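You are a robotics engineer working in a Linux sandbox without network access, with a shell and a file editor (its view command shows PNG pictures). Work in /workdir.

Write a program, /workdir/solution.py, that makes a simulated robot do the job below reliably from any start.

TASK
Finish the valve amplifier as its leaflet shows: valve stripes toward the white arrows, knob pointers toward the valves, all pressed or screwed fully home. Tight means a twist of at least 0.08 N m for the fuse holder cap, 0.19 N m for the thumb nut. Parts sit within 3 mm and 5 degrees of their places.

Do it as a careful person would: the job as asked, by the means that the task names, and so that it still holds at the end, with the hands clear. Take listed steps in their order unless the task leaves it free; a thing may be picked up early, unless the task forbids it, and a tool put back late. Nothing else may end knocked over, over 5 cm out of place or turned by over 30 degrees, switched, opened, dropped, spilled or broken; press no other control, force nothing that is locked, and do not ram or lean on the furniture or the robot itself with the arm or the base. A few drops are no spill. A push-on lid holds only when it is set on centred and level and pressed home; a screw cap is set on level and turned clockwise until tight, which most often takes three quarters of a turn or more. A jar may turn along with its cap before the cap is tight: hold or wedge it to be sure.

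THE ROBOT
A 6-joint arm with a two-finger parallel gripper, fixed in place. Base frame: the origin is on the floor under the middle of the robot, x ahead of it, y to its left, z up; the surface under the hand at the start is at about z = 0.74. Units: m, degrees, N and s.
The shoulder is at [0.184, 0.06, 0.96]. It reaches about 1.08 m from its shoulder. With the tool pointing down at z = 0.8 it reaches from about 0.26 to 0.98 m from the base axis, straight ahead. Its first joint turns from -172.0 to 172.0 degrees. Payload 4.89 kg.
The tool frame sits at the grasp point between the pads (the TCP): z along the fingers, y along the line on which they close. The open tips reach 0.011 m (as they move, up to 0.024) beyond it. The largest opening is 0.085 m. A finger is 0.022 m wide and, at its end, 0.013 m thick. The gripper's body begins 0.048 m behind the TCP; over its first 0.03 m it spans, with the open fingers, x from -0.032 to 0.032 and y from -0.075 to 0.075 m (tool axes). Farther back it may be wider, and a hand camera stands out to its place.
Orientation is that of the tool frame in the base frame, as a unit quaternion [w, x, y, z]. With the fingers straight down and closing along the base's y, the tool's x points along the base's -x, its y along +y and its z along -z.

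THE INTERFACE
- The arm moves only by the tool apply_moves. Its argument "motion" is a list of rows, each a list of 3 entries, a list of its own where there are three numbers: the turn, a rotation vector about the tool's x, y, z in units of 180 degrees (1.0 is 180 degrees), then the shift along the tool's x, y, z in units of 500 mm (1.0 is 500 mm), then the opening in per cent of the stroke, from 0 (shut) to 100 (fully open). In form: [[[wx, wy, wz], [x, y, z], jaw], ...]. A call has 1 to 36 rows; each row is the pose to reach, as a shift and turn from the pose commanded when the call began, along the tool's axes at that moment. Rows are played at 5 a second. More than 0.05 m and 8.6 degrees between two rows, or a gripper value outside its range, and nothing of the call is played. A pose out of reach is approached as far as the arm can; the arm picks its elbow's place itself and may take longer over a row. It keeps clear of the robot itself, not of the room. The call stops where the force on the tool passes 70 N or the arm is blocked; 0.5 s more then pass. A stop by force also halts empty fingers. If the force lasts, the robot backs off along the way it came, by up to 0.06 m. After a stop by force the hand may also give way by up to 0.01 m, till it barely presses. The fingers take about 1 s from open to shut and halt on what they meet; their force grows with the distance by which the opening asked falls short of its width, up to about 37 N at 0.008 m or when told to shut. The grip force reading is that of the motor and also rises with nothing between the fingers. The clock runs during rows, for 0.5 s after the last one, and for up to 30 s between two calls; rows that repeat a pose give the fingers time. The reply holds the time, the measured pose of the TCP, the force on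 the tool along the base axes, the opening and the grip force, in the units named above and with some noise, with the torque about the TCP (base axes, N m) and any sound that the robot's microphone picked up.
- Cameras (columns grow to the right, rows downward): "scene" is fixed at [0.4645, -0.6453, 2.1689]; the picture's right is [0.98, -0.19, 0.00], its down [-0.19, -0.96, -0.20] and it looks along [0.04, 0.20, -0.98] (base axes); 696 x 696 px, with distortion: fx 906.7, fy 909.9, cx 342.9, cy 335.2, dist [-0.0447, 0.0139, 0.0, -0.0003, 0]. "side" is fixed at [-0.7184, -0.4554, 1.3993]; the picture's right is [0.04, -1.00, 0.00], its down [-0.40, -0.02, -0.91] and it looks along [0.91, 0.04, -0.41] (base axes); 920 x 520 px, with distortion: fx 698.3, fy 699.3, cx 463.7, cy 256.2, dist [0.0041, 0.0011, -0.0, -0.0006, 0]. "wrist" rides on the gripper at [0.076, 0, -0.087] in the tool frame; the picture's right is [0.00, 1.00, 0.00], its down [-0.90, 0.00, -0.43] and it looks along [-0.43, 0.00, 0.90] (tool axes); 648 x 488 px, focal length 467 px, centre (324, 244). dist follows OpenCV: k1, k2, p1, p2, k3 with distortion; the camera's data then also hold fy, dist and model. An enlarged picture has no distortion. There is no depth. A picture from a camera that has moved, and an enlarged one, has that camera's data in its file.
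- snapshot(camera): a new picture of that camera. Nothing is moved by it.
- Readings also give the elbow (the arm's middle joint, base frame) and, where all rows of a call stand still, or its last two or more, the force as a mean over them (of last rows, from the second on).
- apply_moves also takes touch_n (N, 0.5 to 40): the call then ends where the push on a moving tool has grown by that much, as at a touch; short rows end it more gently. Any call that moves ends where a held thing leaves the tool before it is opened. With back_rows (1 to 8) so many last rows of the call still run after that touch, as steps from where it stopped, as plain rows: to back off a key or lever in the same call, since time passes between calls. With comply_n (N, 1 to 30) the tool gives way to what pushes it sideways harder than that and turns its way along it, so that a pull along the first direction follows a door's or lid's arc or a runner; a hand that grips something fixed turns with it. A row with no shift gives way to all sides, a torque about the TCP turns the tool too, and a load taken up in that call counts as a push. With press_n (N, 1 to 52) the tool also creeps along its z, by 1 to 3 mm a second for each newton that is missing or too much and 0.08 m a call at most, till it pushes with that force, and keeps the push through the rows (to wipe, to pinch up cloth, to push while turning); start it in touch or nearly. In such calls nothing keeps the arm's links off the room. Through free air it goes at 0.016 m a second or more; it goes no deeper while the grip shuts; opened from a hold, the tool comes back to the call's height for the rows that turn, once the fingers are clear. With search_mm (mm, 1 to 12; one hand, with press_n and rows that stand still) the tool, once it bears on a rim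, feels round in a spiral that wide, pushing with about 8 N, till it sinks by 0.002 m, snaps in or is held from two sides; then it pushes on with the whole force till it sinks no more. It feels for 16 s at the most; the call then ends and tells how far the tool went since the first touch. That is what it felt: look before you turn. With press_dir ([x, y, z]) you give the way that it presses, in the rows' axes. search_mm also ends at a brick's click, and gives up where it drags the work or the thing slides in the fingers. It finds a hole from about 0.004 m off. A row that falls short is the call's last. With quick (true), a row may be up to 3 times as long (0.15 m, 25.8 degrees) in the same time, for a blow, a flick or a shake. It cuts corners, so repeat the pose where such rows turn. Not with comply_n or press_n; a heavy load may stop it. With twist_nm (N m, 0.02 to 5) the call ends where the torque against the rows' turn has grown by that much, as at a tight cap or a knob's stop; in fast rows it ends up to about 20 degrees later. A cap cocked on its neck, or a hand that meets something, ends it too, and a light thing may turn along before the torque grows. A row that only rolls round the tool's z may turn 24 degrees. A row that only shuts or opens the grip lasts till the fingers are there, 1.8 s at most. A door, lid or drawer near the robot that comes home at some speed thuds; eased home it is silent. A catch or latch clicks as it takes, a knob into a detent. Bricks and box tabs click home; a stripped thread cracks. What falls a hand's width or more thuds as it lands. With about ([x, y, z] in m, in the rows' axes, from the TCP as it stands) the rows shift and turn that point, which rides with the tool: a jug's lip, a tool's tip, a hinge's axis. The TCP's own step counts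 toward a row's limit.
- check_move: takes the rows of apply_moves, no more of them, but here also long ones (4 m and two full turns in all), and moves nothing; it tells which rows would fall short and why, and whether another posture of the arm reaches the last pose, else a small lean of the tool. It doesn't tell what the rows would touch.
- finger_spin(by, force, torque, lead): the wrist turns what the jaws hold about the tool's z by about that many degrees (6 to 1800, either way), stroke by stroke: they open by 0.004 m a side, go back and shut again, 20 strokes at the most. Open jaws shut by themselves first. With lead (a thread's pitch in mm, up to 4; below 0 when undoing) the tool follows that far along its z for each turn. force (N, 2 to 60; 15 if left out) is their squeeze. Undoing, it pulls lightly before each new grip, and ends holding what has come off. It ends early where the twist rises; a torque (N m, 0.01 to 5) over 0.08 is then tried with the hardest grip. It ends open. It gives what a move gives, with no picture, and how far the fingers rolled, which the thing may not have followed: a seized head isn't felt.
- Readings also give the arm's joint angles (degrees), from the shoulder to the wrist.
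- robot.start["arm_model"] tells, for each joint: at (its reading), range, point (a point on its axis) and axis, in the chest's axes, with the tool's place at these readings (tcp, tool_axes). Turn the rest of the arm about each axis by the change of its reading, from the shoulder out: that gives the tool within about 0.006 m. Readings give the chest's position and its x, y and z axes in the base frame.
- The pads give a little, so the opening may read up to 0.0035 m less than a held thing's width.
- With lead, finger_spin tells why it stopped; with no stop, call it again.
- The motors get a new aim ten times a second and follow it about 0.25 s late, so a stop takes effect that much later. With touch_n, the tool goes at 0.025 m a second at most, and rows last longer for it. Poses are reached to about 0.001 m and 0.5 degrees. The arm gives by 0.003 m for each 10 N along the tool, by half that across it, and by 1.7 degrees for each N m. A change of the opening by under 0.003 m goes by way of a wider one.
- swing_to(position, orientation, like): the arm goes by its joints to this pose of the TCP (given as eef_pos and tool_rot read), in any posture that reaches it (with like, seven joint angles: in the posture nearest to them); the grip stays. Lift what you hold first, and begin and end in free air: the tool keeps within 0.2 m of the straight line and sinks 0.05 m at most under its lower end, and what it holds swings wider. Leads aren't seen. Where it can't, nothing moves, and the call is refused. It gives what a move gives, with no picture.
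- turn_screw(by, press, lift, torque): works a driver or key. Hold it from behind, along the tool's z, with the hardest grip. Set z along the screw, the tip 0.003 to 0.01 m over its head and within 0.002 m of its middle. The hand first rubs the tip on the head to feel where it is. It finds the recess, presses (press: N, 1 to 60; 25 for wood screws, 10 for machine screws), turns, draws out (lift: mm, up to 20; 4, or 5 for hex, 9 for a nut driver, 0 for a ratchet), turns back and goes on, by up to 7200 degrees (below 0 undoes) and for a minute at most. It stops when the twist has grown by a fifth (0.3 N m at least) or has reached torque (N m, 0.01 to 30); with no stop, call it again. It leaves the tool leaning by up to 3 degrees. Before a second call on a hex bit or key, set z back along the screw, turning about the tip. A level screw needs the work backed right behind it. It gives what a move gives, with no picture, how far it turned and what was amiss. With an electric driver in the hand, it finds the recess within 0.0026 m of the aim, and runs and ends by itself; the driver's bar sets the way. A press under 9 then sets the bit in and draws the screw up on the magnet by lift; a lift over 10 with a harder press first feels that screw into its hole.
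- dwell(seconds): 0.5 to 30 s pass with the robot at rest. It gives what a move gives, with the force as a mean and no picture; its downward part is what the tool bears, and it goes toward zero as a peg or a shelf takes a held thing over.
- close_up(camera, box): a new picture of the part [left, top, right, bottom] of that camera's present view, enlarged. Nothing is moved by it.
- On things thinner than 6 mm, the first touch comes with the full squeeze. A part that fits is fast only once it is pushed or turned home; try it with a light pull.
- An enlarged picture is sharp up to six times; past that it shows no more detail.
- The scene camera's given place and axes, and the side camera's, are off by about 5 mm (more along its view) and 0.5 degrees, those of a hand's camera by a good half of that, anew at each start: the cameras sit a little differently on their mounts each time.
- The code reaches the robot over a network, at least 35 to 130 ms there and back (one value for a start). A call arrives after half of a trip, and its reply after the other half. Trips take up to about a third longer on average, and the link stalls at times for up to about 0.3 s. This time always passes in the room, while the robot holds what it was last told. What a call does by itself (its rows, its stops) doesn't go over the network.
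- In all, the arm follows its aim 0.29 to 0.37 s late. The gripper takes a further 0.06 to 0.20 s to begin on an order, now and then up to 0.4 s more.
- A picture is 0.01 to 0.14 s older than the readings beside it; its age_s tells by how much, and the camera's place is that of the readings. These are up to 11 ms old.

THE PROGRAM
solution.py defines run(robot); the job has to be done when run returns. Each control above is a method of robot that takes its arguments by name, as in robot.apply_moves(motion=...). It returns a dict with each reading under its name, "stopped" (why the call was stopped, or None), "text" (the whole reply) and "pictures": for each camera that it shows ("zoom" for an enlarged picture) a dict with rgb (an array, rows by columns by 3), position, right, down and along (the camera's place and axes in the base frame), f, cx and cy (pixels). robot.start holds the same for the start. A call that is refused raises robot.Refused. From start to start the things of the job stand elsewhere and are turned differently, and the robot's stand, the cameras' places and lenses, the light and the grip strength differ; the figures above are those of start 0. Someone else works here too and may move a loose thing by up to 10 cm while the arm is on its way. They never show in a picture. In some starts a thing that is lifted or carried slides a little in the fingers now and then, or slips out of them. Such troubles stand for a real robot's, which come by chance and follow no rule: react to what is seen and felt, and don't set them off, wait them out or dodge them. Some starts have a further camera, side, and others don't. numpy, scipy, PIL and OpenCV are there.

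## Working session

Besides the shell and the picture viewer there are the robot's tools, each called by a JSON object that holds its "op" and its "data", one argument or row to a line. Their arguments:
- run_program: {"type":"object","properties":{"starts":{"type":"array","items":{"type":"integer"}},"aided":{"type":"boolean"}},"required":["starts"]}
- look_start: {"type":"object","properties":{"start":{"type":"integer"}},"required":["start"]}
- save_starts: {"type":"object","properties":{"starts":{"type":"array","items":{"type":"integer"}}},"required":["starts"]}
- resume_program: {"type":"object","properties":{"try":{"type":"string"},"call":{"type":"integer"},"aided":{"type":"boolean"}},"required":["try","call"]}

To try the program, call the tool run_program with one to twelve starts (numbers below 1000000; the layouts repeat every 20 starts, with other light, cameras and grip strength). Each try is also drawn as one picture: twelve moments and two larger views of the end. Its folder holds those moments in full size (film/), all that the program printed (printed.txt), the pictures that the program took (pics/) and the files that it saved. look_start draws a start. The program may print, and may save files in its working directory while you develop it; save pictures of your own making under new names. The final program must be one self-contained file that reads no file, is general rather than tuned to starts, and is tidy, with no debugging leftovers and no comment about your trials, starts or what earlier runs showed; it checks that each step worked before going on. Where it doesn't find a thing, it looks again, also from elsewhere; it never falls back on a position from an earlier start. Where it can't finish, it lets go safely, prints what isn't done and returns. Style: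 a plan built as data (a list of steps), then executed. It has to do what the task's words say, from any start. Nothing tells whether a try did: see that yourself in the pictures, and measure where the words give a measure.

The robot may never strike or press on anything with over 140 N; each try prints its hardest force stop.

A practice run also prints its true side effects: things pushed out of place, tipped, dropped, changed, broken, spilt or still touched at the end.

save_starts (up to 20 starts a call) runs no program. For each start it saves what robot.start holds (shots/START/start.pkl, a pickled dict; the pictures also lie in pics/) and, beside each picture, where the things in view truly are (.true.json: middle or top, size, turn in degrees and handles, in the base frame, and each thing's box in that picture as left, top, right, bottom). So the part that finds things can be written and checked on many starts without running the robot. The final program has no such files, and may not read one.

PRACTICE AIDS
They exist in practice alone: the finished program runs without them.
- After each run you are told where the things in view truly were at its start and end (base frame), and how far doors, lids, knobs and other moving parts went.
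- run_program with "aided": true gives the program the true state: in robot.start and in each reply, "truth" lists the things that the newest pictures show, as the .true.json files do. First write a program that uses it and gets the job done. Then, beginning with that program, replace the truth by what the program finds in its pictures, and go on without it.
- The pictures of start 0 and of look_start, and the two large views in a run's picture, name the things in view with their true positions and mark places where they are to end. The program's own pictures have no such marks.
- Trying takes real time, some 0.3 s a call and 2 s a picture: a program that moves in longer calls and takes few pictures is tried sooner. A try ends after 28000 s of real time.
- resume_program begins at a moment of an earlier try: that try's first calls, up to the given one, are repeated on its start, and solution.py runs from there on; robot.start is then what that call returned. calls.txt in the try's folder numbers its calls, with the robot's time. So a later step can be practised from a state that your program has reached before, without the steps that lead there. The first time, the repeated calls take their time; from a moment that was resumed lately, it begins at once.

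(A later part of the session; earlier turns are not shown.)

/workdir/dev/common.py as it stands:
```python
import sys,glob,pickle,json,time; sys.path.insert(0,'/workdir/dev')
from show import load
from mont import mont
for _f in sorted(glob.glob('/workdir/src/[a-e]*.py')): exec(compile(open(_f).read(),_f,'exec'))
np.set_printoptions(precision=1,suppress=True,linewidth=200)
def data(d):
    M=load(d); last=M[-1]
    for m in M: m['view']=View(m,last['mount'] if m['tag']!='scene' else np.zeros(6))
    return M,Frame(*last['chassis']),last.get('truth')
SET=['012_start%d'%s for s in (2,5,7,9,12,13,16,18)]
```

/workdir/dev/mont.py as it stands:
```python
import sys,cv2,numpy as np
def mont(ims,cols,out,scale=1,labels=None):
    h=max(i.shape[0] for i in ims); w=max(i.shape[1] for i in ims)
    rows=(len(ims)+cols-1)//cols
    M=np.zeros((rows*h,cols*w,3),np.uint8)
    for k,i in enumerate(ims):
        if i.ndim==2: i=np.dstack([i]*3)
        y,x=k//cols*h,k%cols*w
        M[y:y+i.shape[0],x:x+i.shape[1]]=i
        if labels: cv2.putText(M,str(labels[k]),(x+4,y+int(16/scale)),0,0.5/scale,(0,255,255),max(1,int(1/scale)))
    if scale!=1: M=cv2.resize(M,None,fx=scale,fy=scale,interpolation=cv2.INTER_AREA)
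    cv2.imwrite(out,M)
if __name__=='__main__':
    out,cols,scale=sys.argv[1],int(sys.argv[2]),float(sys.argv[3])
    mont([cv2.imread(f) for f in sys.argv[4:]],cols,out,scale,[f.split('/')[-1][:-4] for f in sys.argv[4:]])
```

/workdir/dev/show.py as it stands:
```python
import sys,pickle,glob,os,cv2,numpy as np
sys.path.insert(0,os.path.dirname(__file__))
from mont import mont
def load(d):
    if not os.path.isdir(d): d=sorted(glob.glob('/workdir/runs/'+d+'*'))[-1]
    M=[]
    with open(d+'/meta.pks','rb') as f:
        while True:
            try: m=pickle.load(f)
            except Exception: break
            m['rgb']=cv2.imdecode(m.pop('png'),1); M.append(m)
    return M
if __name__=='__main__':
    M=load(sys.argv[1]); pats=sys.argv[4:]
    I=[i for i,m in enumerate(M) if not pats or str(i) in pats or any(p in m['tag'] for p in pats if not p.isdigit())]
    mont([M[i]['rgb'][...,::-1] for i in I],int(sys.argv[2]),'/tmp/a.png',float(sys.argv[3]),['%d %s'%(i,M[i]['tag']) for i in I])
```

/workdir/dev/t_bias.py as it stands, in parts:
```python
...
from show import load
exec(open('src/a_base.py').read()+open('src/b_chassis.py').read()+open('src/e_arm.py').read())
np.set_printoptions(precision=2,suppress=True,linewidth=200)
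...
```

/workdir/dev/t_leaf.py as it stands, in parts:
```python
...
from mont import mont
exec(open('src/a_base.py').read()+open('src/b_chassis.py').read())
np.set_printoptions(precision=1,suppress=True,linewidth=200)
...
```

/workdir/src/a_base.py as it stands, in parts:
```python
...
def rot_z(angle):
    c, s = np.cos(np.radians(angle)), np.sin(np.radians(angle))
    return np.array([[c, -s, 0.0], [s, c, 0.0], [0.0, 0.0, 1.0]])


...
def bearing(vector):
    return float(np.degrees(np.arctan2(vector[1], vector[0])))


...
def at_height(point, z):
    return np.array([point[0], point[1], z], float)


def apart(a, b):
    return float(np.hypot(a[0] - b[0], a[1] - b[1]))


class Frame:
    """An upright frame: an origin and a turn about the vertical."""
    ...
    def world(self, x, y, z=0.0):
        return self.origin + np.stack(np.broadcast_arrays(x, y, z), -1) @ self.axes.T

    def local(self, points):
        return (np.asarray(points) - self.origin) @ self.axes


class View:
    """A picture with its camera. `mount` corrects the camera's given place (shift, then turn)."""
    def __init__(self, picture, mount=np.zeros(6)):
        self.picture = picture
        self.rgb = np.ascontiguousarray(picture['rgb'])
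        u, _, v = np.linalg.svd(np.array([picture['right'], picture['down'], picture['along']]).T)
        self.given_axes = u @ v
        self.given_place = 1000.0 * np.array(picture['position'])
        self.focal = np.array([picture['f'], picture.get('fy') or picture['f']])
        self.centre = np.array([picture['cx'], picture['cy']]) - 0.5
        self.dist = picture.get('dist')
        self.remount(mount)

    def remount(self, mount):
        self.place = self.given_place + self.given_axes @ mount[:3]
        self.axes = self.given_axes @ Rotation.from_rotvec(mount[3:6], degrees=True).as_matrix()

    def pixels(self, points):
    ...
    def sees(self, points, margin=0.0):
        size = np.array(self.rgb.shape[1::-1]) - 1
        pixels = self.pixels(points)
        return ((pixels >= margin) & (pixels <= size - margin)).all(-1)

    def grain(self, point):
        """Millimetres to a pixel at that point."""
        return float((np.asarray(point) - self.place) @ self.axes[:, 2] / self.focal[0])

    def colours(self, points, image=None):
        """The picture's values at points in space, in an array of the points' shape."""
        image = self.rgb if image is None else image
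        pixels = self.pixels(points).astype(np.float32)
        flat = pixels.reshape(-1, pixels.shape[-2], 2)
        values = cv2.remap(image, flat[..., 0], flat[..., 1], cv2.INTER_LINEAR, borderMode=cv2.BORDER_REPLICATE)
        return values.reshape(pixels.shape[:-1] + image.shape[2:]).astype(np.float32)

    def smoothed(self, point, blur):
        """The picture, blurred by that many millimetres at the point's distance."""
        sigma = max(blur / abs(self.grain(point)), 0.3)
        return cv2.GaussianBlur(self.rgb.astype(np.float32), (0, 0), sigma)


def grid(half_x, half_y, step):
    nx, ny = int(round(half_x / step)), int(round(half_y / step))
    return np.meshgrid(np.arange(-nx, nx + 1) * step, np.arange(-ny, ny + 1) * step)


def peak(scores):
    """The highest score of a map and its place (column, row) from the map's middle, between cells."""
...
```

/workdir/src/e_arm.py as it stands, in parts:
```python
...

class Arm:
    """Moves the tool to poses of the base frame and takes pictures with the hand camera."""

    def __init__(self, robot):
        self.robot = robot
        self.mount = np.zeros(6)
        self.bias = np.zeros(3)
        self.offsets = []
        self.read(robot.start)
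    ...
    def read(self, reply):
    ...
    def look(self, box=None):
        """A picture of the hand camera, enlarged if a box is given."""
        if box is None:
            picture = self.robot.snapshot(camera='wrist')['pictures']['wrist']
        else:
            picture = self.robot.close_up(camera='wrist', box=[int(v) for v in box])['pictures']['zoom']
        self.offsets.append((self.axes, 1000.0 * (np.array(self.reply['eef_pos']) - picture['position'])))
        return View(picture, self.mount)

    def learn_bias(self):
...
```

View /tmp/a.png

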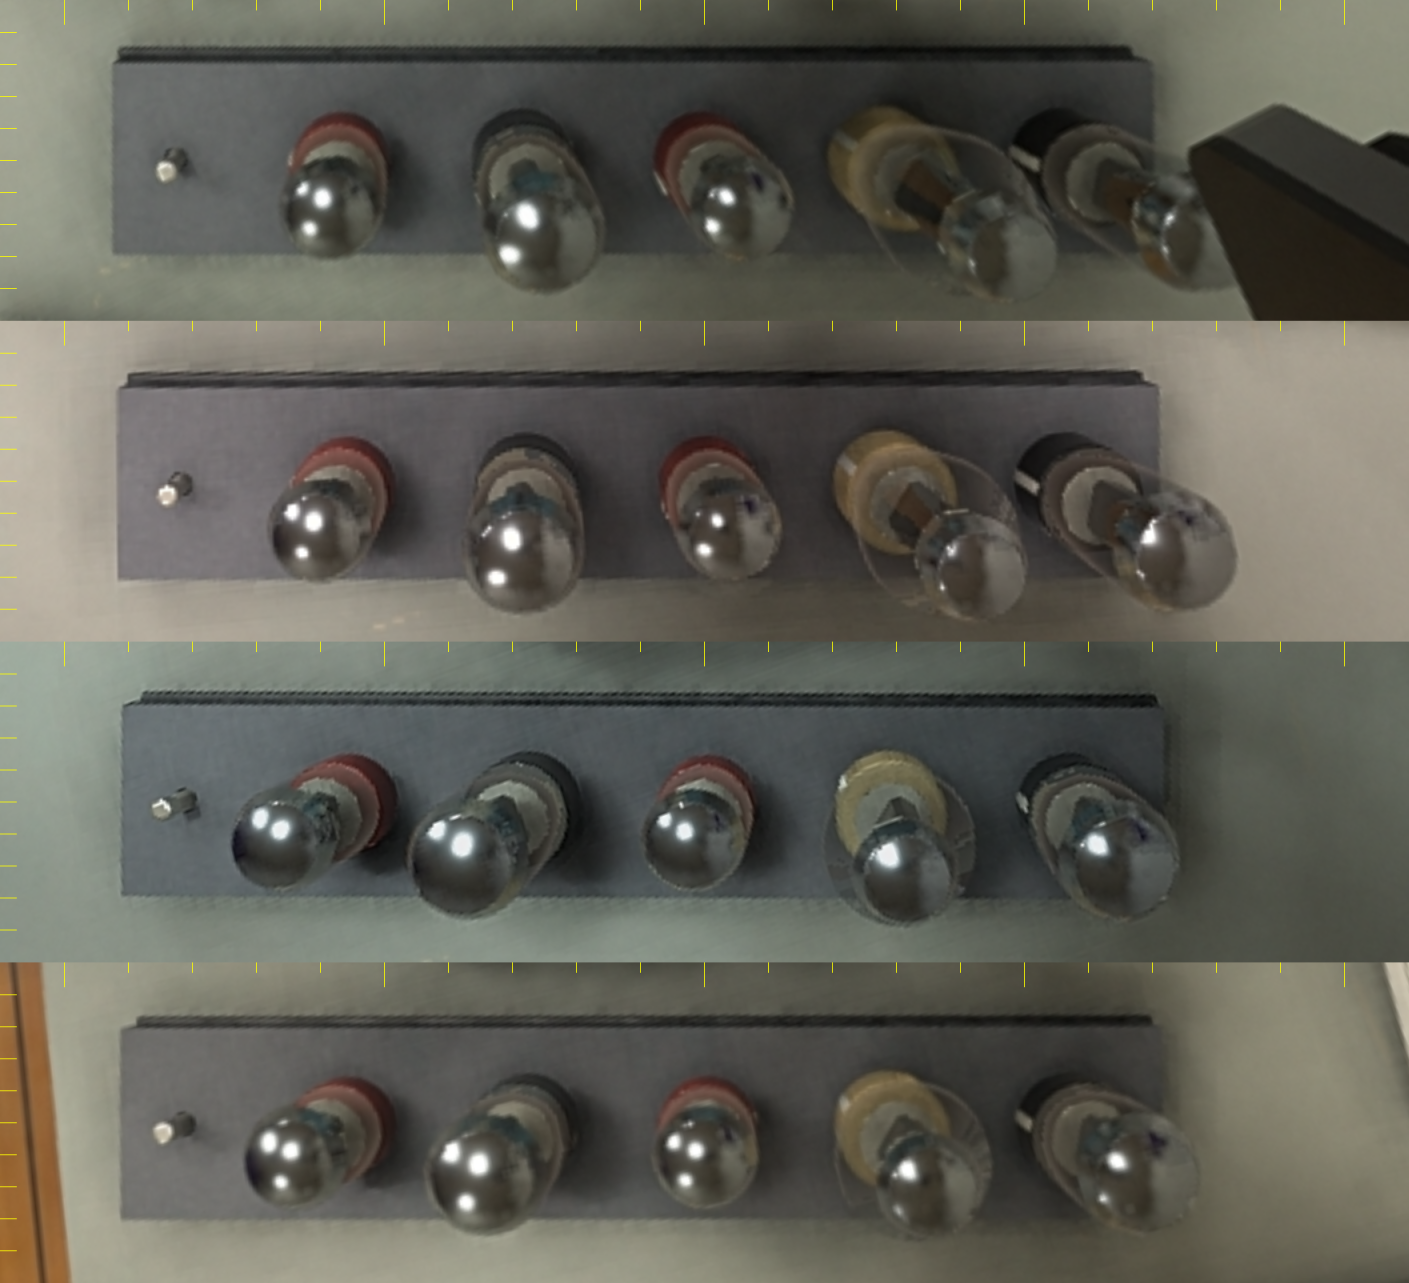

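```bash
cd /workdir; cat > src/c_parts.py <<'E'


# ---------------------------------------------------------------- finding the parts

def tints(rgb, grey):
    """Log brightness, redness and yellowness of colours, against the table's grey."""
    logs = np.log((rgb + 6.0) / (grey + 6.0))
    return logs.mean(-1), logs[..., 0] - logs[..., 1], logs[..., 1] - logs[..., 2]


def table_grey(view):
    """The colour of the table: the commonest pale, nearly neutral one."""
    rgb = view.rgb[::4, ::4].reshape(-1, 3).astype(np.float32)
    high, low = rgb.max(1), rgb.min(1)
    neutral = (low > 0.72 * high) & (high > 65) & (high < 250)
    return np.median(rgb[neutral], 0) if neutral.sum() > 50 else np.full(3, 130.0, np.float32)
E
cat > /tmp/v.py <<'E'
exec(open('dev/common.py').read())
rows={}
img=np.full((700,900,3),255,np.uint8)
for d in SET+['011_start%d'%s for s in (0,1,4)]:
    M,ch,T=data(d)
    for m in M:
        if not m['tag'].startswith(('loose','over')): continue
        v=m['view']; g=table_grey(v); k=0
        for t in T:
            n=t['name']
            if not any(w in n for w in('knob','jewel','cap')): continue
            if 'knob' in n: n+=' red' if k in(0,3) else ' black'; k+=1
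            p=np.array(t['centre'])*1000
            if not v.sees(p,15): continue
            uv=v.pixels(p)
            if uv[1]>320 and abs(uv[0]-324)>140: continue
            x,y=grid(4,4,2); c=np.concatenate([v.colours(p+np.stack([x,y,0*x+z],-1)).reshape(-1,3) for z in(-6,0,6)])
            L,a,b=[np.median(q) for q in tints(c,g)]; rows.setdefault(n,[]).append((L,a,b))
        # nuts
        L,a,b=tints(cv2.GaussianBlur(v.rgb.astype(np.float32),(0,0),1),g); n,lab,st,cen=cv2.connectedComponentsWithStats((b>.55).astype(np.uint8))
        for i in range(1,n):
            if 150<st[i,4]<1500 and .8<st[i,2]/st[i,3]<1.25 and st[i,4]>.6*st[i,2]*st[i,3]: rows.setdefault('nut',[]).append([np.median(q[lab==i]) for q in(L,a,b)])
np.set_printoptions(precision=2)
for n,r in rows.items(): print(n,len(r),'\n',np.percentile(r,[0,5,50,95,100],0).T)
E
python3 /tmp/v.py
```

```text
pointer knob red 78 
 [[-1.09 -0.9  -0.62 -0.08  0.06]
 [ 0.4   0.56  1.07  1.23  1.26]
 [-0.05 -0.04  0.06  0.1   0.13]]
pointer knob black 75 
 [[-1.6  -1.35 -0.92 -0.16  0.23]
 [-0.01  0.    0.02  0.04  0.05]
 [-0.08 -0.07 -0.06 -0.04 -0.02]]
lamp jewel 51 
 [[-1.12 -0.8  -0.64 -0.56 -0.53]
 [-1.45 -1.43 -1.3  -1.15 -1.11]
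 [ 0.59  0.62  0.68  0.7   0.71]]
fuse holder cap 53 
 [[-1.05 -0.93 -0.65 -0.43 -0.24]
 [ 0.26  0.33  0.37  0.4   0.42]
 [ 0.09  0.18  0.26  0.31  0.33]]
nut 181 
 [[-1.16 -1.01 -0.74 -0.39  0.16]
 [-1.36 -1.31  0.27  0.32  0.4 ]
 [ 0.57  0.63  0.95  1.07  1.15]]
```

```bash
cd /workdir; cat > src/c_parts.py <<'E'


# ---------------------------------------------------------------- finding the parts

class Kind:
    """A kind of round part.

    outline: (radius, height) of the rings that make its silhouette.
    rims: (radius, height, share) of further visible edges; share is the part of the ring that shows.
    tint: ranges of brightness, redness and yellowness.
    """

    def __init__(self, name, radius, height, outline=(), rims=(), tint=None):
        self.name, self.radius, self.height = name, radius, height
        self.outline, self.rims, self.tint = outline, rims, tint


KNOB_OUTLINE = ((12.0, 0.0), (12.0, 17.0), (10.5, 19.0))
RED_KNOB = Kind('red knob', 12.0, 19.0, KNOB_OUTLINE, tint=((-9, 9), (0.55, 9), (-0.25, 0.3)))
BLACK_KNOB = Kind('black knob', 12.0, 19.0, KNOB_OUTLINE, tint=((-9, -0.55), (-0.15, 0.15), (-0.2, 0.1)))
JEWEL = Kind('lamp jewel', 10.0, 20.0, ((9.5, 3.0), (9.5, 11.0), (8.2, 15.5), (4.7, 19.0)), tint=((-9, 9), (-9, -0.6), (0.2, 9)))
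CAP = Kind('fuse holder cap', 11.0, 30.0, ((11.0, 0.0), (11.0, 29.0)), tint=((-9, 9), (0.17, 0.58), (0.05, 0.5)))
NUT = Kind('thumb nut', 12.5, 14.0, ((12.0, 4.0), (12.0, 14.0)), ((3.5, 14.0, 1.0),), tint=((-9, 9), (0.0, 0.55), (0.52, 9)))
CAN = Kind('shield can', 19.0, 84.0, rims=((18.5, 84.0, 1.0), (8.0, 84.0, 1.0)))
LOOSE_KINDS = (RED_KNOB, BLACK_KNOB, JEWEL, CAP, NUT, CAN)


def tints(rgb, grey):
    """Log brightness, redness and yellowness of colours, against the table's grey."""
    logs = np.log((rgb + 6.0) / (grey + 6.0))
    return logs.mean(-1), logs[..., 0] - logs[..., 1], logs[..., 1] - logs[..., 2]


def table_grey(view):
    """The colour of the table: the commonest pale, nearly neutral one."""
    rgb = view.rgb[::4, ::4].reshape(-1, 3).astype(np.float32)
    high, low = rgb.max(1), rgb.min(1)
    neutral = (low > 0.72 * high) & (high > 65) & (high < 250)
    return np.median(rgb[neutral], 0) if neutral.sum() > 50 else np.full(3, 130.0, np.float32)


def likeness(rgb, grey, tint):
    """From 0 to 1, how well colours lie within a tint's ranges."""
    result = 1.0
    for value, (low, high), soft in zip(tints(rgb, grey), tint, (0.25, 0.1, 0.1)):
        result = result * np.clip(np.minimum(value - low, high - value) / soft + 0.5, 0, 1)
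    return result.astype(np.float32)


def ring_kernel(inner, outer, step, wave=None):
    x, y = grid(outer + step, outer + step, step)
    radius = np.hypot(x, y)
    kernel = np.clip(np.minimum(radius - inner, outer - radius) / step + 0.5, 0, 1)
    kernel /= kernel.sum()
    return (kernel if wave is None else kernel * wave(2 * np.arctan2(y, x))).astype(np.float32)


def round_edges(plan, radius, step):
    """For each cell of a plan view, how well edges follow a circle around it (up to 1)."""
    logs = np.log(plan + 6.0)
    dx, dy = (cv2.Sobel(logs, cv2.CV_32F, *axis) / (8 * step) for axis in ((1, 0), (0, 1)))
    xx, yy, xy = (dx * dx).mean(2), (dy * dy).mean(2), (dx * dy).mean(2)
    power = xx + yy + 0.015 ** 2
    return sum(cv2.filter2D(part / power, -1, ring_kernel(radius - 1.2, radius + 1.2, step, wave))
               for part, wave in ((xx - yy, np.cos), (2 * xy, np.sin)))


def evidence(view, kind, frame, x, y, step):
    """For each spot of a grid on the table, how much it looks as if the part stood there."""
    image = view.smoothed(frame.origin, 0.5)
    if kind.tint is None:
        plan = view.colours(frame.world(x, y, kind.height), image)
        rings = [round_edges(plan, radius, step) for radius, _, _ in kind.rims]
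        return 0.8 * (np.mean(rings, 0) + np.min(rings, 0))
    match = likeness(image, table_grey(view), kind.tint)
    levels = [view.colours(frame.world(x, y, share * kind.height), match) for share in (0.25, 0.5, 0.85)]
    inside = cv2.filter2D(np.mean(levels, 0), -1, ring_kernel(-1, 0.8 * kind.radius, step))
    around = cv2.filter2D(levels[1], -1, ring_kernel(kind.radius + 4, kind.radius + 11, step))
    return inside - 1.3 * around


def hidden_by_box(view, frame, low, high):
    """The pixels that a box covers."""
    corners = frame.world(*np.array(np.meshgrid(*zip(low, high))).reshape(3, -1))
    return polygon_mask(view, corners)


def polygon_mask(view, corners):
    mask = np.zeros(view.rgb.shape[:2], np.uint8)
    ahead = (corners - view.place) @ view.axes[:, 2] > 20
    if ahead.sum() >= 3:
        pixels = np.clip(view.pixels(corners[ahead]), -3e4, 3e4).astype(np.int32)
        cv2.fillConvexPoly(mask, cv2.convexHull(pixels), 1)
    return mask
E
cat > /tmp/v.py <<'E'
exec(open('dev/common.py').read())
ims=[]
for d in ('012_start18','012_start9'):
    M,ch,T=data(d)
    F=Frame(ch.world(290,40),ch.yaw); x,y=grid(220,300,1.)
    t=time.time()
    for kind in LOOSE_KINDS:
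        S=[];W=[]
        for m in M:
            if m['tag'].startswith('loose'):
                v=m['view']; hid=hidden_by_box(v,ch,(-180,-89,0),(180,101,62)).astype(np.float32)
                P=F.world(x,y,kind.height*.8)
                S.append(evidence(v,kind,F,x,y,1.)); W.append(v.sees(P,12)*(1-v.colours(P,hid)))
        s=(np.array(S)*W).sum(0)/(np.sum(W,0)+.2)
        pk=np.argwhere((s==ndimage.maximum_filter(s,21))&(s>.2)); pk=sorted(pk,key=lambda p:-s[tuple(p)])[:5]
        print(kind.name,[(round(float(s[r,c]),2),F.world(x[r,c],y[r,c])[:2].round().tolist()) for r,c in pk])
        ims.append(np.clip(s*255,0,255).astype(np.uint8)[::-1])
    print(time.time()-t,[(t['name'][-5:],t['centre'][:2]) for t in T if any(w in t['name'] for w in('knob','jewel','cap','can'))])
mont(ims,6,'/tmp/a.png',0.55)
E
python3 /tmp/v.py
```

```text
red knob [(0.82, [260.0, -464.0]), (0.82, [259.0, -603.0])]
black knob [(0.82, [302.0, -491.0]), (0.56, [192.0, -475.0]), (0.34, [346.0, -691.0]), (0.3, [311.0, -662.0]), (0.26, [278.0, -300.0])]
lamp jewel [(0.88, [298.0, -553.0]), (0.55, [207.0, -769.0]), (0.24, [182.0, -745.0])]
fuse holder cap [(0.82, [431.0, -628.0]), (0.38, [172.0, -415.0]), (0.37, [90.0, -495.0]), (0.25, [143.0, -447.0]), (0.25, [128.0, -464.0])]
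thumb nut [(0.9, [242.0, -656.0]), (0.89, [343.0, -606.0]), (0.36, [146.0, -414.0]), (0.21, [161.0, -392.0]), (0.21, [121.0, -449.0])]
shield can [(0.95, [308.0, -645.0]), (0.83, [338.0, -716.0]), (0.56, [301.0, -463.0]), (0.51, [241.0, -472.0]), (0.5, [335.0, -487.0])]
5.715869188308716 [('d can', [0.308, -0.646]), ('d can', [0.338, -0.717]), (' knob', [0.261, -0.466]), (' knob', [0.189, -0.474]), (' knob', [0.303, -0.492]), (' knob', [0.261, -0.604]), ('jewel', [0.298, -0.555]), ('r cap', [0.43, -0.628])]
red knob [(0.84, [263.0, -636.0]), (0.81, [224.0, -488.0])]
black knob [(0.64, [251.0, -439.0]), (0.54, [286.0, -410.0]), (0.32, [583.0, -632.0]), (0.32, [432.0, -933.0]), (0.31, [387.0, -672.0])]
lamp jewel [(0.89, [316.0, -525.0]), (0.46, [187.0, -816.0]), (0.42, [208.0, -773.0]), (0.25, [160.0, -790.0]), (0.21, [182.0, -745.0])]
fuse holder cap [(0.86, [311.0, -609.0]), (0.28, [-5.0, -522.0])]
thumb nut [(0.89, [310.0, -679.0]), (0.81, [468.0, -663.0]), (0.38, [4.0, -513.0]), (0.23, [43.0, -472.0]), (0.22, [86.0, -427.0])]
shield can [(0.84, [370.0, -756.0]), (0.8, [396.0, -643.0]), (0.45, [314.0, -424.0]), (0.45, [286.0, -447.0]), (0.42, [338.0, -518.0])]
5.278925657272339 [('d can', [0.396, -0.644]), ('d can', [0.369, -0.756]), (' knob', [0.225, -0.489]), (' knob', [0.247, -0.439]), (' knob', [0.285, -0.407]), (' knob', [0.264, -0.635]), ('jewel', [0.317, -0.525]), ('r cap', [0.31, -0.608])]
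```

View /tmp/a.png

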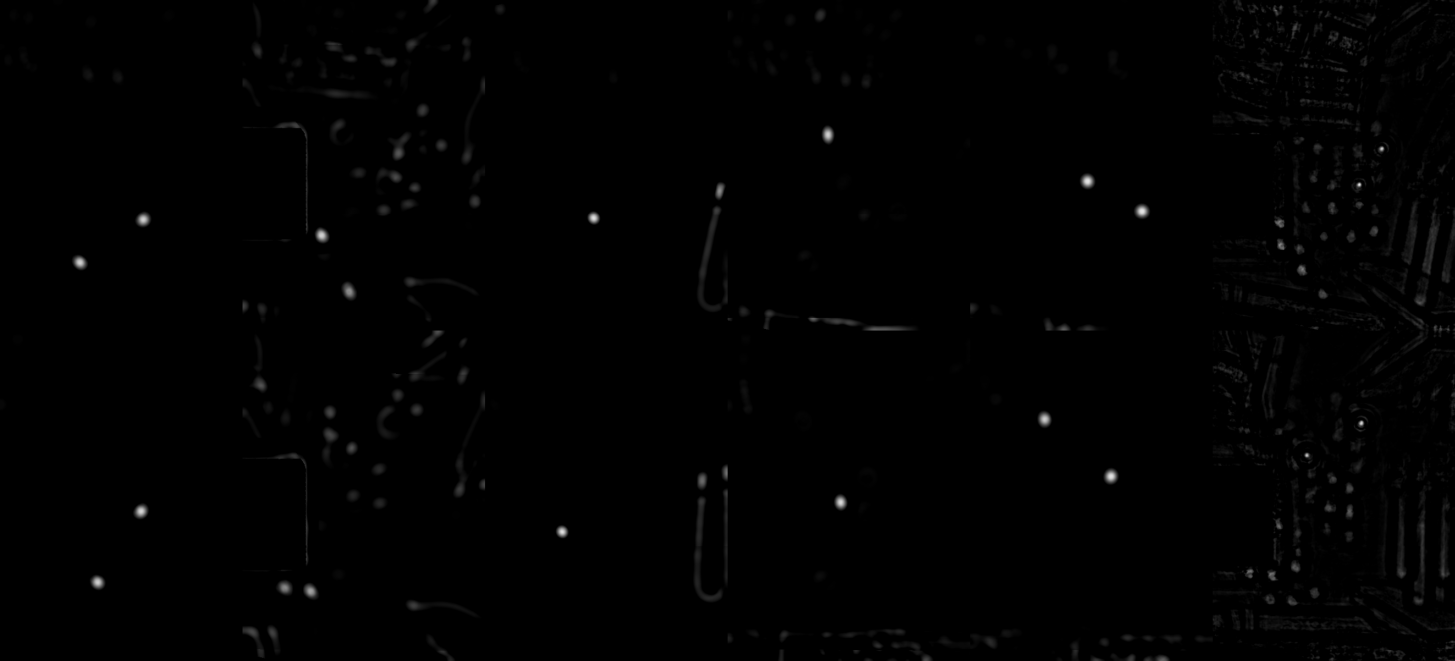

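```bash
cd /workdir; python3 - <<'E'
s=open('src/c_parts.py').read()
s=s[:s.index('def evidence')]
s+='''def evidence(view, kind, frame, x, y, step):
    """For each spot of a grid on the table, how much it looks as if the part stood there."""
    image = view.smoothed(frame.origin, 0.5)
    grey = table_grey(view)
    match = likeness(image, grey, kind.tint)
    top = view.colours(frame.world(x, y, kind.height - 1), image)
    if kind is CAN:
        rings = [round_edges(top, radius, step) for radius, _, _ in kind.rims]
        plain = cv2.filter2D(view.colours(frame.world(x, y, kind.height), match), -1, ring_kernel(0, 17, step))
        return np.sqrt(np.clip(rings[0], 0, 1) * np.clip(rings[1], 0, 1)) * 1.6 * plain
    levels = [view.colours(frame.world(x, y, share * kind.height), match) for share in (0.25, 0.5, 0.85)]
    inside = cv2.filter2D(np.mean(levels, 0), -1, ring_kernel(-1, 0.8 * kind.radius, step))
    around = cv2.filter2D(levels[1], -1, ring_kernel(kind.radius + 4, kind.radius + 11, step))
    if kind is BLACK_KNOB:
        rim = cv2.filter2D(view.colours(frame.world(x, y, kind.height - 2), match), -1, ring_kernel(9.5, 12.0, step))
        neutral = cv2.filter2D(likeness(top, grey, CAN.tint), -1, ring_kernel(-1, 9, step))
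        shape = np.clip(round_edges(top, 11.5, step) / 0.55, 0, 1)
        return (np.maximum(inside, 0.5 * (rim + shape)) - around) * neutral * (0.5 + 0.5 * shape)
    return inside - 1.3 * around


def cover(view, corners):
    """Marks what lies behind a convex body as unseen."""
    ahead = (corners - view.place) @ view.axes[:, 2] > 20
    if ahead.sum() >= 3:
        pixels = np.clip(view.pixels(corners[ahead]), -3e4, 3e4).astype(np.int32)
        cv2.fillConvexPoly(view.clear, cv2.convexHull(pixels), 0)


def box_corners(low, high):
    return np.array(np.meshgrid(*zip(low, high))).reshape(3, -1).T


def candidates(views, kind, frame, half_x, half_y):
    """Likely places of a part around the frame's origin, the best first, as (score, place)."""
    step = 1.0 if kind in (CAN, BLACK_KNOB) else 2.0
    x, y = grid(half_x, half_y, step)
    middle = frame.world(x, y, 0.9 * kind.height)
    total, weight = 0.0, 0.0
    for view in views:
        seen = cv2.filter2D(view.shows(middle).astype(np.float32), -1, ring_kernel(-1, kind.radius, step)) ** 3
        total, weight = total + seen * evidence(view, kind, frame, x, y, step), weight + seen
    score = total / (weight + 0.12)
    rows, cols = np.nonzero((score == ndimage.maximum_filter(score, int(24 / step) + 1)) & (score > 0.3))
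    return sorted(((float(score[r, c]), frame.world(x[r, c], y[r, c])) for r, c in zip(rows, cols)), key=lambda c: -c[0])


def ring_points(base, axes, radius, height, angles):
    angles = np.radians(angles)
    return base + np.stack(np.broadcast_arrays(radius * np.cos(angles), radius * np.sin(angles), height), -1) @ axes.T


def contour(view, kind, base, axes):
    """Points along the edges that the part shows to the camera, and a second point a little farther along each."""
    points, onward = [], []
    if kind.outline:
        cloud = np.vstack([ring_points(base, axes, r, z, np.arange(0, 360, 7.5)) for r, z in kind.outline])
        loop = cloud[cv2.convexHull(view.pixels(cloud).astype(np.float32), returnPoints=False)[:, 0]]
        loop = np.vstack([loop, loop[:1]])
        run = np.r_[0, np.cumsum(np.linalg.norm(np.diff(view.pixels(loop), axis=0), axis=1))]
        for shift, store in ((0.0, points), (0.003, onward)):
            marks = (np.arange(80) / 80 + shift) * run[-1]
            store.append(np.stack([np.interp(marks, run, loop[:, k]) for k in range(3)], -1))
    facing = bearing((view.place - base) @ axes)
    for radius, height, share in kind.rims:
        angles = facing + np.linspace(-180, 180, int(50 * share), endpoint=False) * share
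        points.append(ring_points(base, axes, radius, height, angles))
        onward.append(ring_points(base, axes, radius, height, angles + 1))
    return np.vstack(points), np.vstack(onward)


def edge_fit(view, points, onward, ways, reach, expected=0.0):
    """Shifts a set of edge points along two ways until they lie on the picture's edges.

    Gives the strength of the edges (0 to 1) and the shift. `expected` favours small shifts.
    """
    along = view.pixels(onward) - view.pixels(points)
    normals = (along[:, ::-1] * [1, -1] / np.linalg.norm(along, axis=1, keepdims=True)).astype(np.float32)
    shown = view.shows(points)
    if shown.mean() < 0.3:
        return 0.0, np.zeros(3)
    points, normals = points[shown], normals[shown]
    grain = view.grain(points.mean(0))
    shift, score = np.zeros(3), 0.0
    for span, step, blur in ((reach, 0.5, 0.45), (0.8, 0.1, 0.2)):
        image = np.log(view.smoothed(points.mean(0), max(blur, 0.6 * grain)) + 10.0)
        a, b = grid(span, span, step)
        offsets = shift + a.reshape(-1, 1) * ways[0] + b.reshape(-1, 1) * ways[1]
        pixels = view.pixels(points + offsets[:, None]).astype(np.float32)
        gap = normals * np.float32(max(1.5 * blur / grain, 1.0))
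        near, far = (cv2.remap(image, *np.moveaxis(pixels + side * gap, -1, 0), cv2.INTER_LINEAR,
                               borderMode=cv2.BORDER_REPLICATE) for side in (-1, 1))
        contrast = np.sqrt(((near - far) ** 2).mean(-1))
        scores = (contrast / (contrast + 0.2)).mean(1) - expected * np.linalg.norm(offsets, axis=1)
        score, place = peak(scores.reshape(a.shape))
        shift = shift + step * (place[0] * ways[0] + place[1] * ways[1])
    return score, shift


def pinpoint(view, kind, base, reach=4.0):
    """The exact place of a part that stands near `base`, and the strength of its edges."""
    score, shift = edge_fit(view, *contour(view, kind, base, np.eye(3)), np.eye(3), reach)
    return score, base + shift


def match_plan(view, pattern, half_x, half_y, around, reach, height, turns, step):
    """Searches a flat pattern of log brightness at a height, near a frame. Gives the score and its frame."""
    template = cv2.GaussianBlur(pattern(*grid(half_x, half_y, step)).astype(np.float32), (0, 0), 0.7)
    image = np.log(view.smoothed(around.origin, 0.5 * step).mean(2) + 10.0)
    x, y = grid(half_x + reach, half_y + reach, step)
    best = (-1.0, around)
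    for turn in turns:
        frame = Frame(around.origin, around.yaw + turn)
        points = frame.world(x, y, height)
        plan, shown = view.colours(points, image), view.shows(points)
        if shown.any():
            plan[~shown] = np.median(plan[shown])
            plan += np.random.default_rng(0).normal(0, 0.04, plan.shape).astype(np.float32)
            score, place = peak(cv2.matchTemplate(plan, template, cv2.TM_CCOEFF_NORMED))
            best = max(best, (score, Frame(frame.world(*(place * step)), frame.yaw)), key=lambda m: m[0])
    return best


def fit_frame(view, frame, points, onward):
    """Moves and turns a frame a little until each half of its edges lies on the picture's edges."""
    for reach in (5.0, 1.0):
        ends, shifts, scores = [], [], []
        for half in (points[:, 0] < np.median(points[:, 0]), points[:, 0] >= np.median(points[:, 0])):
            score, shift = edge_fit(view, frame.world(*points[half].T), frame.world(*onward[half].T), frame.axes.T, reach)
            ends.append(points[half, 0].mean())
            shifts.append(shift @ frame.axes)
            scores.append(score)
        slope = (shifts[1][1] - shifts[0][1]) / (ends[1] - ends[0])
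        along = np.average([shifts[0][0], shifts[1][0]], weights=np.square(scores) + 1e-6)
        frame = Frame(frame.world(along, shifts[0][1] - slope * ends[0]), frame.yaw + np.degrees(slope))
    return min(scores), frame


def line_points(*segments):
    """Edge points along straight segments, each with a point a little farther along."""
    points, onward = [], []
    for start, end in np.array(segments, float):
        count = max(int(np.linalg.norm(end - start) / 4), 2)
        marks = start + (np.arange(count)[:, None] + 0.5) / count * (end - start)
        points.append(marks)
        onward.append(marks + 0.01 * (end - start))
    return np.vstack(points), np.vstack(onward)


RACK_TOP = 20.0
RACK_SPAN = (-183.0, 142.0)
RACK_SEATS = (-112.0, -56.0, 0.0, 56.0, 112.0)
RACK_FUSE = -164.0


def rack_pattern(x, y):
    image = np.where((x > RACK_SPAN[0]) & (x < RACK_SPAN[1]) & (abs(y) < 30), -0.6, 0.0)
    for seat in RACK_SEATS:
        image[np.hypot(x - seat, y) < 22] = -0.4
    return image


def find_rack(view, chassis):
    """The rack's frame: its origin is under the middle valve, its x points away from the fuse."""
    around = Frame(chassis.world(-270, 40), chassis.yaw + 90)
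    score, frame = match_plan(view, rack_pattern, 200, 42, around, 200, RACK_TOP, range(-45, 46, 3), 4.0)
    score, frame = match_plan(view, rack_pattern, 200, 42, frame, 8, RACK_TOP, np.arange(-2, 2.1, 0.5), 2.0)
    return score, frame


GUARD_TOP = 14.0
GUARD_SLOTS = np.arange(-120.0, 121.0, 16.0)
GUARD_EDGES = line_points(*[((x + side, -15, GUARD_TOP), (x + side, 15, GUARD_TOP)) for x in GUARD_SLOTS for side in (-3, 3)],
                          *[((x - 2.5, y, GUARD_TOP), (x + 2.5, y, GUARD_TOP)) for x in GUARD_SLOTS for y in (-17, 17)],
                          *[((-165, y, GUARD_TOP), (165, y, GUARD_TOP)) for y in (-27, 27)])


def guard_pattern(x, y):
    image = np.where((abs(x) < 168) & (abs(y) < 27), 0.35, 0.0)
    image[(abs(x) < 124) & (abs(abs(x) % 16 - 8) < 3) & (abs(y) < 17)] = -0.9
    image[np.hypot(abs(x) - 150, y) < 3.8] = -0.9
    return image


def find_guard(view, around, reach, turns):
    _, frame = match_plan(view, guard_pattern, 180, 38, around, reach, GUARD_TOP, turns, 2.0)
    score, frame = match_plan(view, guard_pattern, 180, 38, frame, 20, GUARD_TOP, np.arange(-2, 2.1, 0.5), 1.0)
    return score, fit_frame(view, frame, *GUARD_EDGES)[1]


LEAFLET_LEAN = 30.0


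def leaflet_points(x, s):
    """Points of the leaflet in its own frame; s runs up the sheet."""
    return np.stack(np.broadcast_arrays(x, s * np.sin(np.radians(LEAFLET_LEAN)), s * np.cos(np.radians(LEAFLET_LEAN))), -1)


def find_leaflet(views, chassis):
    """The frame of the leaflet's lower edge, from its white margin and its two large dark pictures."""
    x, s = (a.ravel() for a in np.meshgrid(np.arange(-224.0, 225.0, 14.0), np.arange(-21.0, 100.0, 14.0)))
    shade = np.where((abs(x) < 210) & (s > 0), 1.0, 0.3)
    shade[(x > 68) & (x < 192) & (s > 12) & (s < 76)] = -0.6
    shade[(abs(x + 20) < 45) & (s > 18) & (s < 76)] = -0.6
    sheet = leaflet_points(x, np.maximum(s, 0)) + np.minimum(s, 0)[:, None] * [0, 1, 0]
    images = [np.log(view.smoothed(chassis.world(0, 250), 5.0).mean(2) + 10.0) for view in views]

    def best(around, reach_x, reach_y, step, turns):
        found = []
        for turn in turns:
            origins = around.world(*(a.ravel() for a in grid(reach_x, reach_y, step)))
            points = origins[:, None] + sheet @ rot_z(around.yaw + turn).T
            total = 0.0
            for view, image in zip(views, images):
                shown = view.shows(points)
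                count = shown.sum(1, keepdims=True) + 1e-6
                a, b = ((v - (v * shown).sum(1, keepdims=True) / count) * shown for v in (view.colours(points, image), shade))
                total = total + (a * b).sum(1) / np.sqrt((a * a).sum(1) * (b * b).sum(1) + 1.0) * np.sqrt(count[:, 0] / len(x))
            found.append((total.max(), Frame(origins[np.argmax(total)], around.yaw + turn)))
        return max(found, key=lambda f: f[0])

    _, frame = best(Frame(chassis.world(0, 260), chassis.yaw), 240, 150, 15.0, range(-32, 33, 4))
    return best(frame, 15, 15, 3.0, range(-4, 5))
'''
s=s.replace("(8.0, 84.0, 1.0)))","(8.0, 84.0, 1.0)), tint=((-9, 9), (-0.15, 0.18), (-0.25, 0.15)))")
open('src/c_parts.py','w').write(s)
s=open('src/a_base.py').read()
s=s.replace("        self.remount(mount)\n\n    def remount","        self.clear = np.ones(self.rgb.shape[:2], np.uint8)\n        self.remount(mount)\n\n    def remount")
s=s.replace("    def grain(self, point):","""    def shows(self, points):
        \"\"\"Whether points are in the picture and not known to be covered.\"\"\"
        pixels = np.clip(np.rint(self.pixels(points)), 0, np.array(self.clear.shape[::-1]) - 1).astype(int)
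        return self.sees(points) & (self.clear[pixels[..., 1], pixels[..., 0]] > 0)

    def grain(self, point):""")
open('src/a_base.py','w').write(s)
s=open('src/e_arm.py').read()
s=s.replace("        return View(picture, self.mount)\n","""        view = View(picture, self.mount)
        cover_fingers(view, self.place, self.axes, self.width)
        return view
""")
s=s.replace("class Arm:",'''def tip_length(width):
    """How far the finger tips reach beyond the TCP at an opening."""
    return np.sqrt(57.15 ** 2 - (width / 2 - 4.9) ** 2) - 32.5


def cover_fingers(view, place, axes, width):
    tip = tip_length(width)
    for side in (-1, 1):
        pad = box_corners((-11.5, width / 2 - 0.3, tip - 38), (11.5, width / 2 + 8, tip + 0.5))
        link = box_corners((-16, width / 2 - 0.3, tip - 62), (16, width / 2 + 32, tip - 40))
        cover(view, place + (np.vstack([pad, link]) * [1, side, 1]) @ axes.T)


class Arm:''')
open('src/e_arm.py','w').write(s)
s=open('dev/common.py').read()
s=s.replace("else np.zeros(6))\n","else np.zeros(6))\n    for m in M:\n        if m['tag']!='scene': cover_fingers(m['view'],m['tool'],m['axes'],m['width'])\n")
open('dev/common.py','w').write(s)
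E
cat > /tmp/v.py <<'E'
exec(open('dev/common.py').read())
ims=[]
for d in SET:
    M,ch,T=data(d); t0=time.time()
    by=lambda *p:[m['view'] for m in M if m['tag'].startswith(p)]
    sc,L=find_leaflet(by('loose3','left')+by('cal')[:1]+by('cal')[6:7],ch); print(d,'leaflet %.2f'%sc,ch.local(L.origin),round(L.yaw-ch.yaw),'%.1f s'%(time.time()-t0))
    v=by('loose3')[0]; im=v.rgb.copy(); im[v.clear==0]//=2; cv2.polylines(im,[v.pixels(L.world(*leaflet_points(np.array([-210,210,210,-210]),np.array([0,0,200,200])).T)).astype(np.int32)],True,(255,0,255)); ims.append(im[...,::-1])
    t0=time.time(); V=sorted([np.array(t['centre'])*1000 for t in T if t['name'].endswith('valve')],key=lambda p:ch.local(p)[1])
    sc,R=find_rack(by('left')[0],ch); print('  rack %.2f'%sc,R.local(np.mean(V,0))[:2],round(R.yaw-bearing(V[-1]-V[0]),1),'%.1f s'%(time.time()-t0),end=' ')
    g=[t for t in T if 'guard' in t['name']][0]; t0=time.time()
    for tag in('left','guard'):
        sc,G=find_guard(by(tag)[0],Frame(ch.world(-360,40),ch.yaw+90),200,range(-40,41,4)); print(' guard %.2f'%sc,G.origin[:2]-np.array(g['centre'][:2])*1000,round(G.yaw-g['yaw'],2),end=' ')
    print('%.1f s'%(time.time()-t0))
    VV=by('loose')
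    for v in VV: cover(v,ch.world(*box_corners((-180,-89,0),(180,101,62)).T)); cover(v,L.world(*leaflet_points(np.array([-210,210,210,-210]),np.array([0,0,200,200])).T)) 
    print('  ',[(k.name[:5],[round(c[0],2) for c in candidates(VV,k,Frame(ch.world(290,40),ch.yaw),220,300)[:4]]) for k in LOOSE_KINDS])
mont(ims,4,'/tmp/a.png',0.55)
E
python3 /tmp/v.py
```

```text
012_start2 leaflet 1.49 [ -9.7 262.8   0. ] 28 6.1 s
  rack 0.46 [-0.9 10. ] -1.3 0.3 s  guard 0.79 [-1.3 -0.1] 0.0  guard 0.86 [-0.6 -0.2] 0.01 2.5 s
   [('red k', [0.85, 0.74]), ('black', [0.85, 0.82]), ('lamp ', [0.89, 0.66, 0.6]), ('fuse ', [0.83, 0.41]), ('thumb', [0.94, 0.93, 0.36]), ('shiel', [0.96, 0.82, 0.33])]
012_start5 leaflet 1.82 [  2.6 223.8   0. ] -5 6.6 s
  rack 0.51 [-3.6  8.2] -1.3 0.4 s  guard 0.82 [0.9 0.5] 0.4  guard 0.86 [1.2 0.4] 0.44 2.4 s
   [('red k', [0.83, 0.82]), ('black', [0.86, 0.83, 0.39, 0.31]), ('lamp ', [0.92, 0.72, 0.68]), ('fuse ', [0.82, 0.41]), ('thumb', [0.92, 0.9, 0.58, 0.33]), ('shiel', [1.12, 0.8, 0.5, 0.43])]
012_start7 leaflet 1.52 [ 25.9 261.2   0. ] 27 6.5 s
  rack 0.46 [-112.5    3.7] -1.5 0.4 s  guard 0.83 [ 1.1 -0.8] -0.27  guard 0.83 [ 1.2 -0.6] -0.28 2.6 s
   [('red k', [0.88, 0.86]), ('black', [0.87, 0.87, 0.31]), ('lamp ', [0.92, 0.68, 0.65]), ('fuse ', [0.83, 0.4]), ('thumb', [0.92, 0.9, 0.33, 0.3]), ('shiel', [0.96, 0.9, 0.3])]
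012_start9 leaflet 1.94 [-65.1 221.8   0. ] -10 5.2 s
  rack 0.53 [-41.2   5.5] -0.5 0.3 s  guard 0.80 [ 0.9 -0.5] 0.05  guard 0.88 [ 0.8 -0.2] -0.01 2.1 s
   [('red k', [0.86, 0.83]), ('black', [0.81, 0.79]), ('lamp ', [0.91, 0.69, 0.62]), ('fuse ', [0.87]), ('thumb', [0.91, 0.81]), ('shiel', [0.95, 0.94, 0.53, 0.49])]
012_start12 leaflet 1.83 [  5.5 233.8   0. ] 8 6.2 s
  rack 0.53 [-43.5   5.8] -0.9 0.4 s  guard 0.83 [ 1.1 -0.5] 0.37  guard 0.86 [ 1.1 -0.4] 0.36 2.3 s
   [('red k', [0.83, 0.83]), ('black', [0.82, 0.78, 0.33]), ('lamp ', [0.89, 0.7, 0.67]), ('fuse ', [0.84, 0.33]), ('thumb', [0.95, 0.95]), ('shiel', [0.99, 0.97, 0.58, 0.43])]
012_start13 leaflet 1.60 [  6.5 296.9   0. ] 27 6.2 s
  rack 0.48 [-43.9   4.9] -1.7 0.4 s  guard 0.92 [0.5 1.2] -0.07  guard 0.90 [0.1 1.2] -0.07 2.1 s
   [('red k', [0.89, 0.86]), ('black', [0.87, 0.86]), ('lamp ', [0.91, 0.67, 0.65]), ('fuse ', [0.68, 0.3]), ('thumb', [0.92, 0.9]), ('shiel', [1.05, 0.93, 0.42, 0.31])]
012_start16 leaflet 1.63 [-82.4 267.3   0. ] -9 6.5 s
  rack 0.49 [-43.2   4.7] -0.1 0.4 s  guard 0.79 [0.3 0.7] -0.16  guard 0.80 [0.3 0.8] -0.18 2.3 s
   [('red k', [0.82, 0.72]), ('black', [0.85, 0.83, 0.4]), ('lamp ', [0.89, 0.59]), ('fuse ', [0.88]), ('thumb', [0.93, 0.93, 0.47]), ('shiel', [1.09, 0.94, 0.66, 0.42])]
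012_start18 leaflet 1.68 [143.8 197.4   0. ] -5 6.2 s
  rack 0.47 [0.2 6. ] 0.7 0.5 s  guard 0.85 [-0.1  0.1] -0.33  guard 0.86 [0.  0.2] -0.3 2.4 s
   [('red k', [0.84, 0.84]), ('black', [0.87, 0.79, 0.32]), ('lamp ', [0.89, 0.57, 0.31]), ('fuse ', [0.84, 0.4]), ('thumb', [0.92, 0.91, 0.38]), ('shiel', [1.07, 0.92, 0.54, 0.48])]
```

View /tmp/a.png

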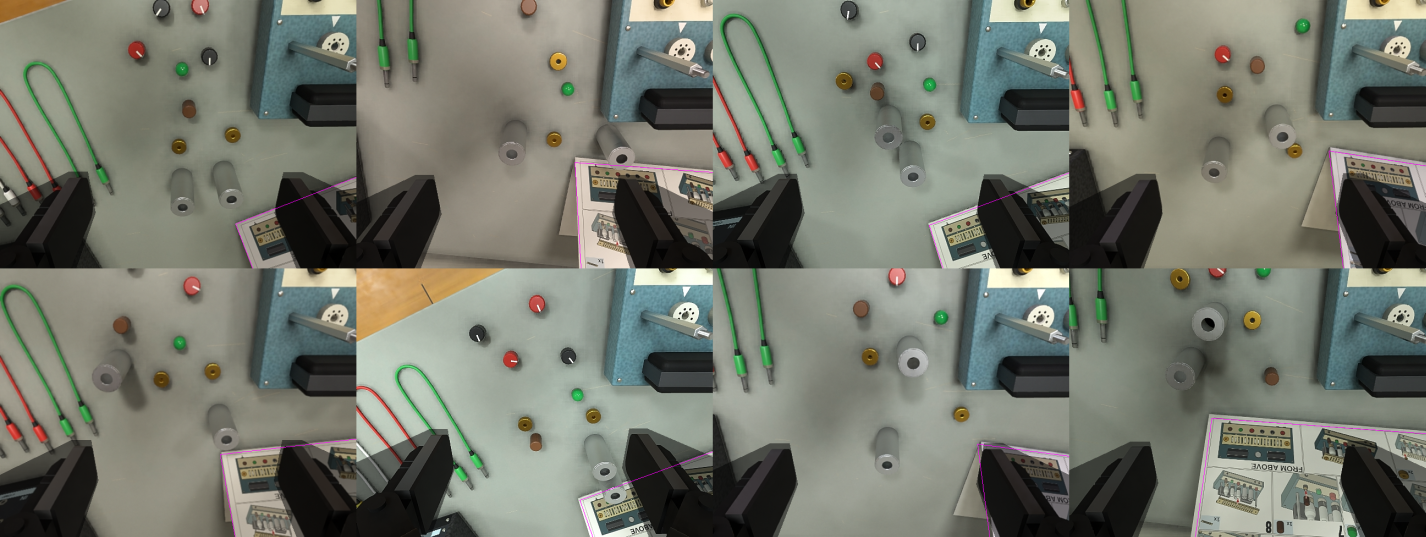

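```bash
cd /workdir; cat > /tmp/v.py <<'E'
exec(open('dev/common.py').read())
np.set_printoptions(precision=2)
A={}
for d in SET+['011_start%d'%s for s in (0,1,4)]:
    M,ch,T=data(d)
    V=sorted([np.array(t['centre'])*1000 for t in T if t['name'].endswith('valve')],key=lambda p:ch.local(p)[1])
    F=Frame(at_height(np.mean(V,0),ch.origin[2]),bearing(V[-1]-V[0]))
    for m in M:
        if m['tag'] in('left','rack','pre valve'):
            v=m['view']; g=table_grey(v); x,y=grid(8,22,2); P=F.world(x-145,y,20)
            if v.shows(P).all(): A.setdefault('rack',[]).append([np.median(q) for q in tints(v.colours(P),g)])
            for k,n in enumerate(('short','tall','short','rect','tall')):
                b=F.world(RACK_SEATS[k],0,20); f=bearing(v.place-b)
                P=np.stack([ring_points(b,np.eye(3),15,z,f+np.arange(-50,51,10)) for z in(5,9,13)])
                if v.shows(P).all() and apart(v.place,b)>.3*(v.place-b)[2]: A.setdefault(n,[]).append([np.median(q) for q in tints(v.colours(P),g)])
for n,r in A.items(): print(n,len(r),'\n',np.percentile(r,[0,5,50,95,100],0).T)
E
python3 /tmp/v.py; python3 dev/show.py 012_start16 3 0.7 rack pre
```

```text
rack 33 
 [[-0.63 -0.59 -0.43 -0.11 -0.09]
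 [-0.01 -0.01  0.    0.02  0.04]
 [-0.15 -0.12 -0.11 -0.08 -0.05]]
short 61 
 [[-1.96 -1.82 -1.34 -1.06 -0.86]
 [ 0.34  0.4   0.78  0.94  0.96]
 [-0.09 -0.05  0.01  0.06  0.09]]
rect 41 
 [[-0.74 -0.71 -0.48 -0.22 -0.15]
 [ 0.02  0.04  0.14  0.17  0.18]
 [-0.07 -0.01  0.23  0.28  0.29]]
tall 76 
 [[-2.18 -2.11 -1.6  -0.69 -0.62]
 [-0.05 -0.02  0.02  0.07  0.1 ]
 [-0.14 -0.12 -0.05  0.03  0.05]]
```

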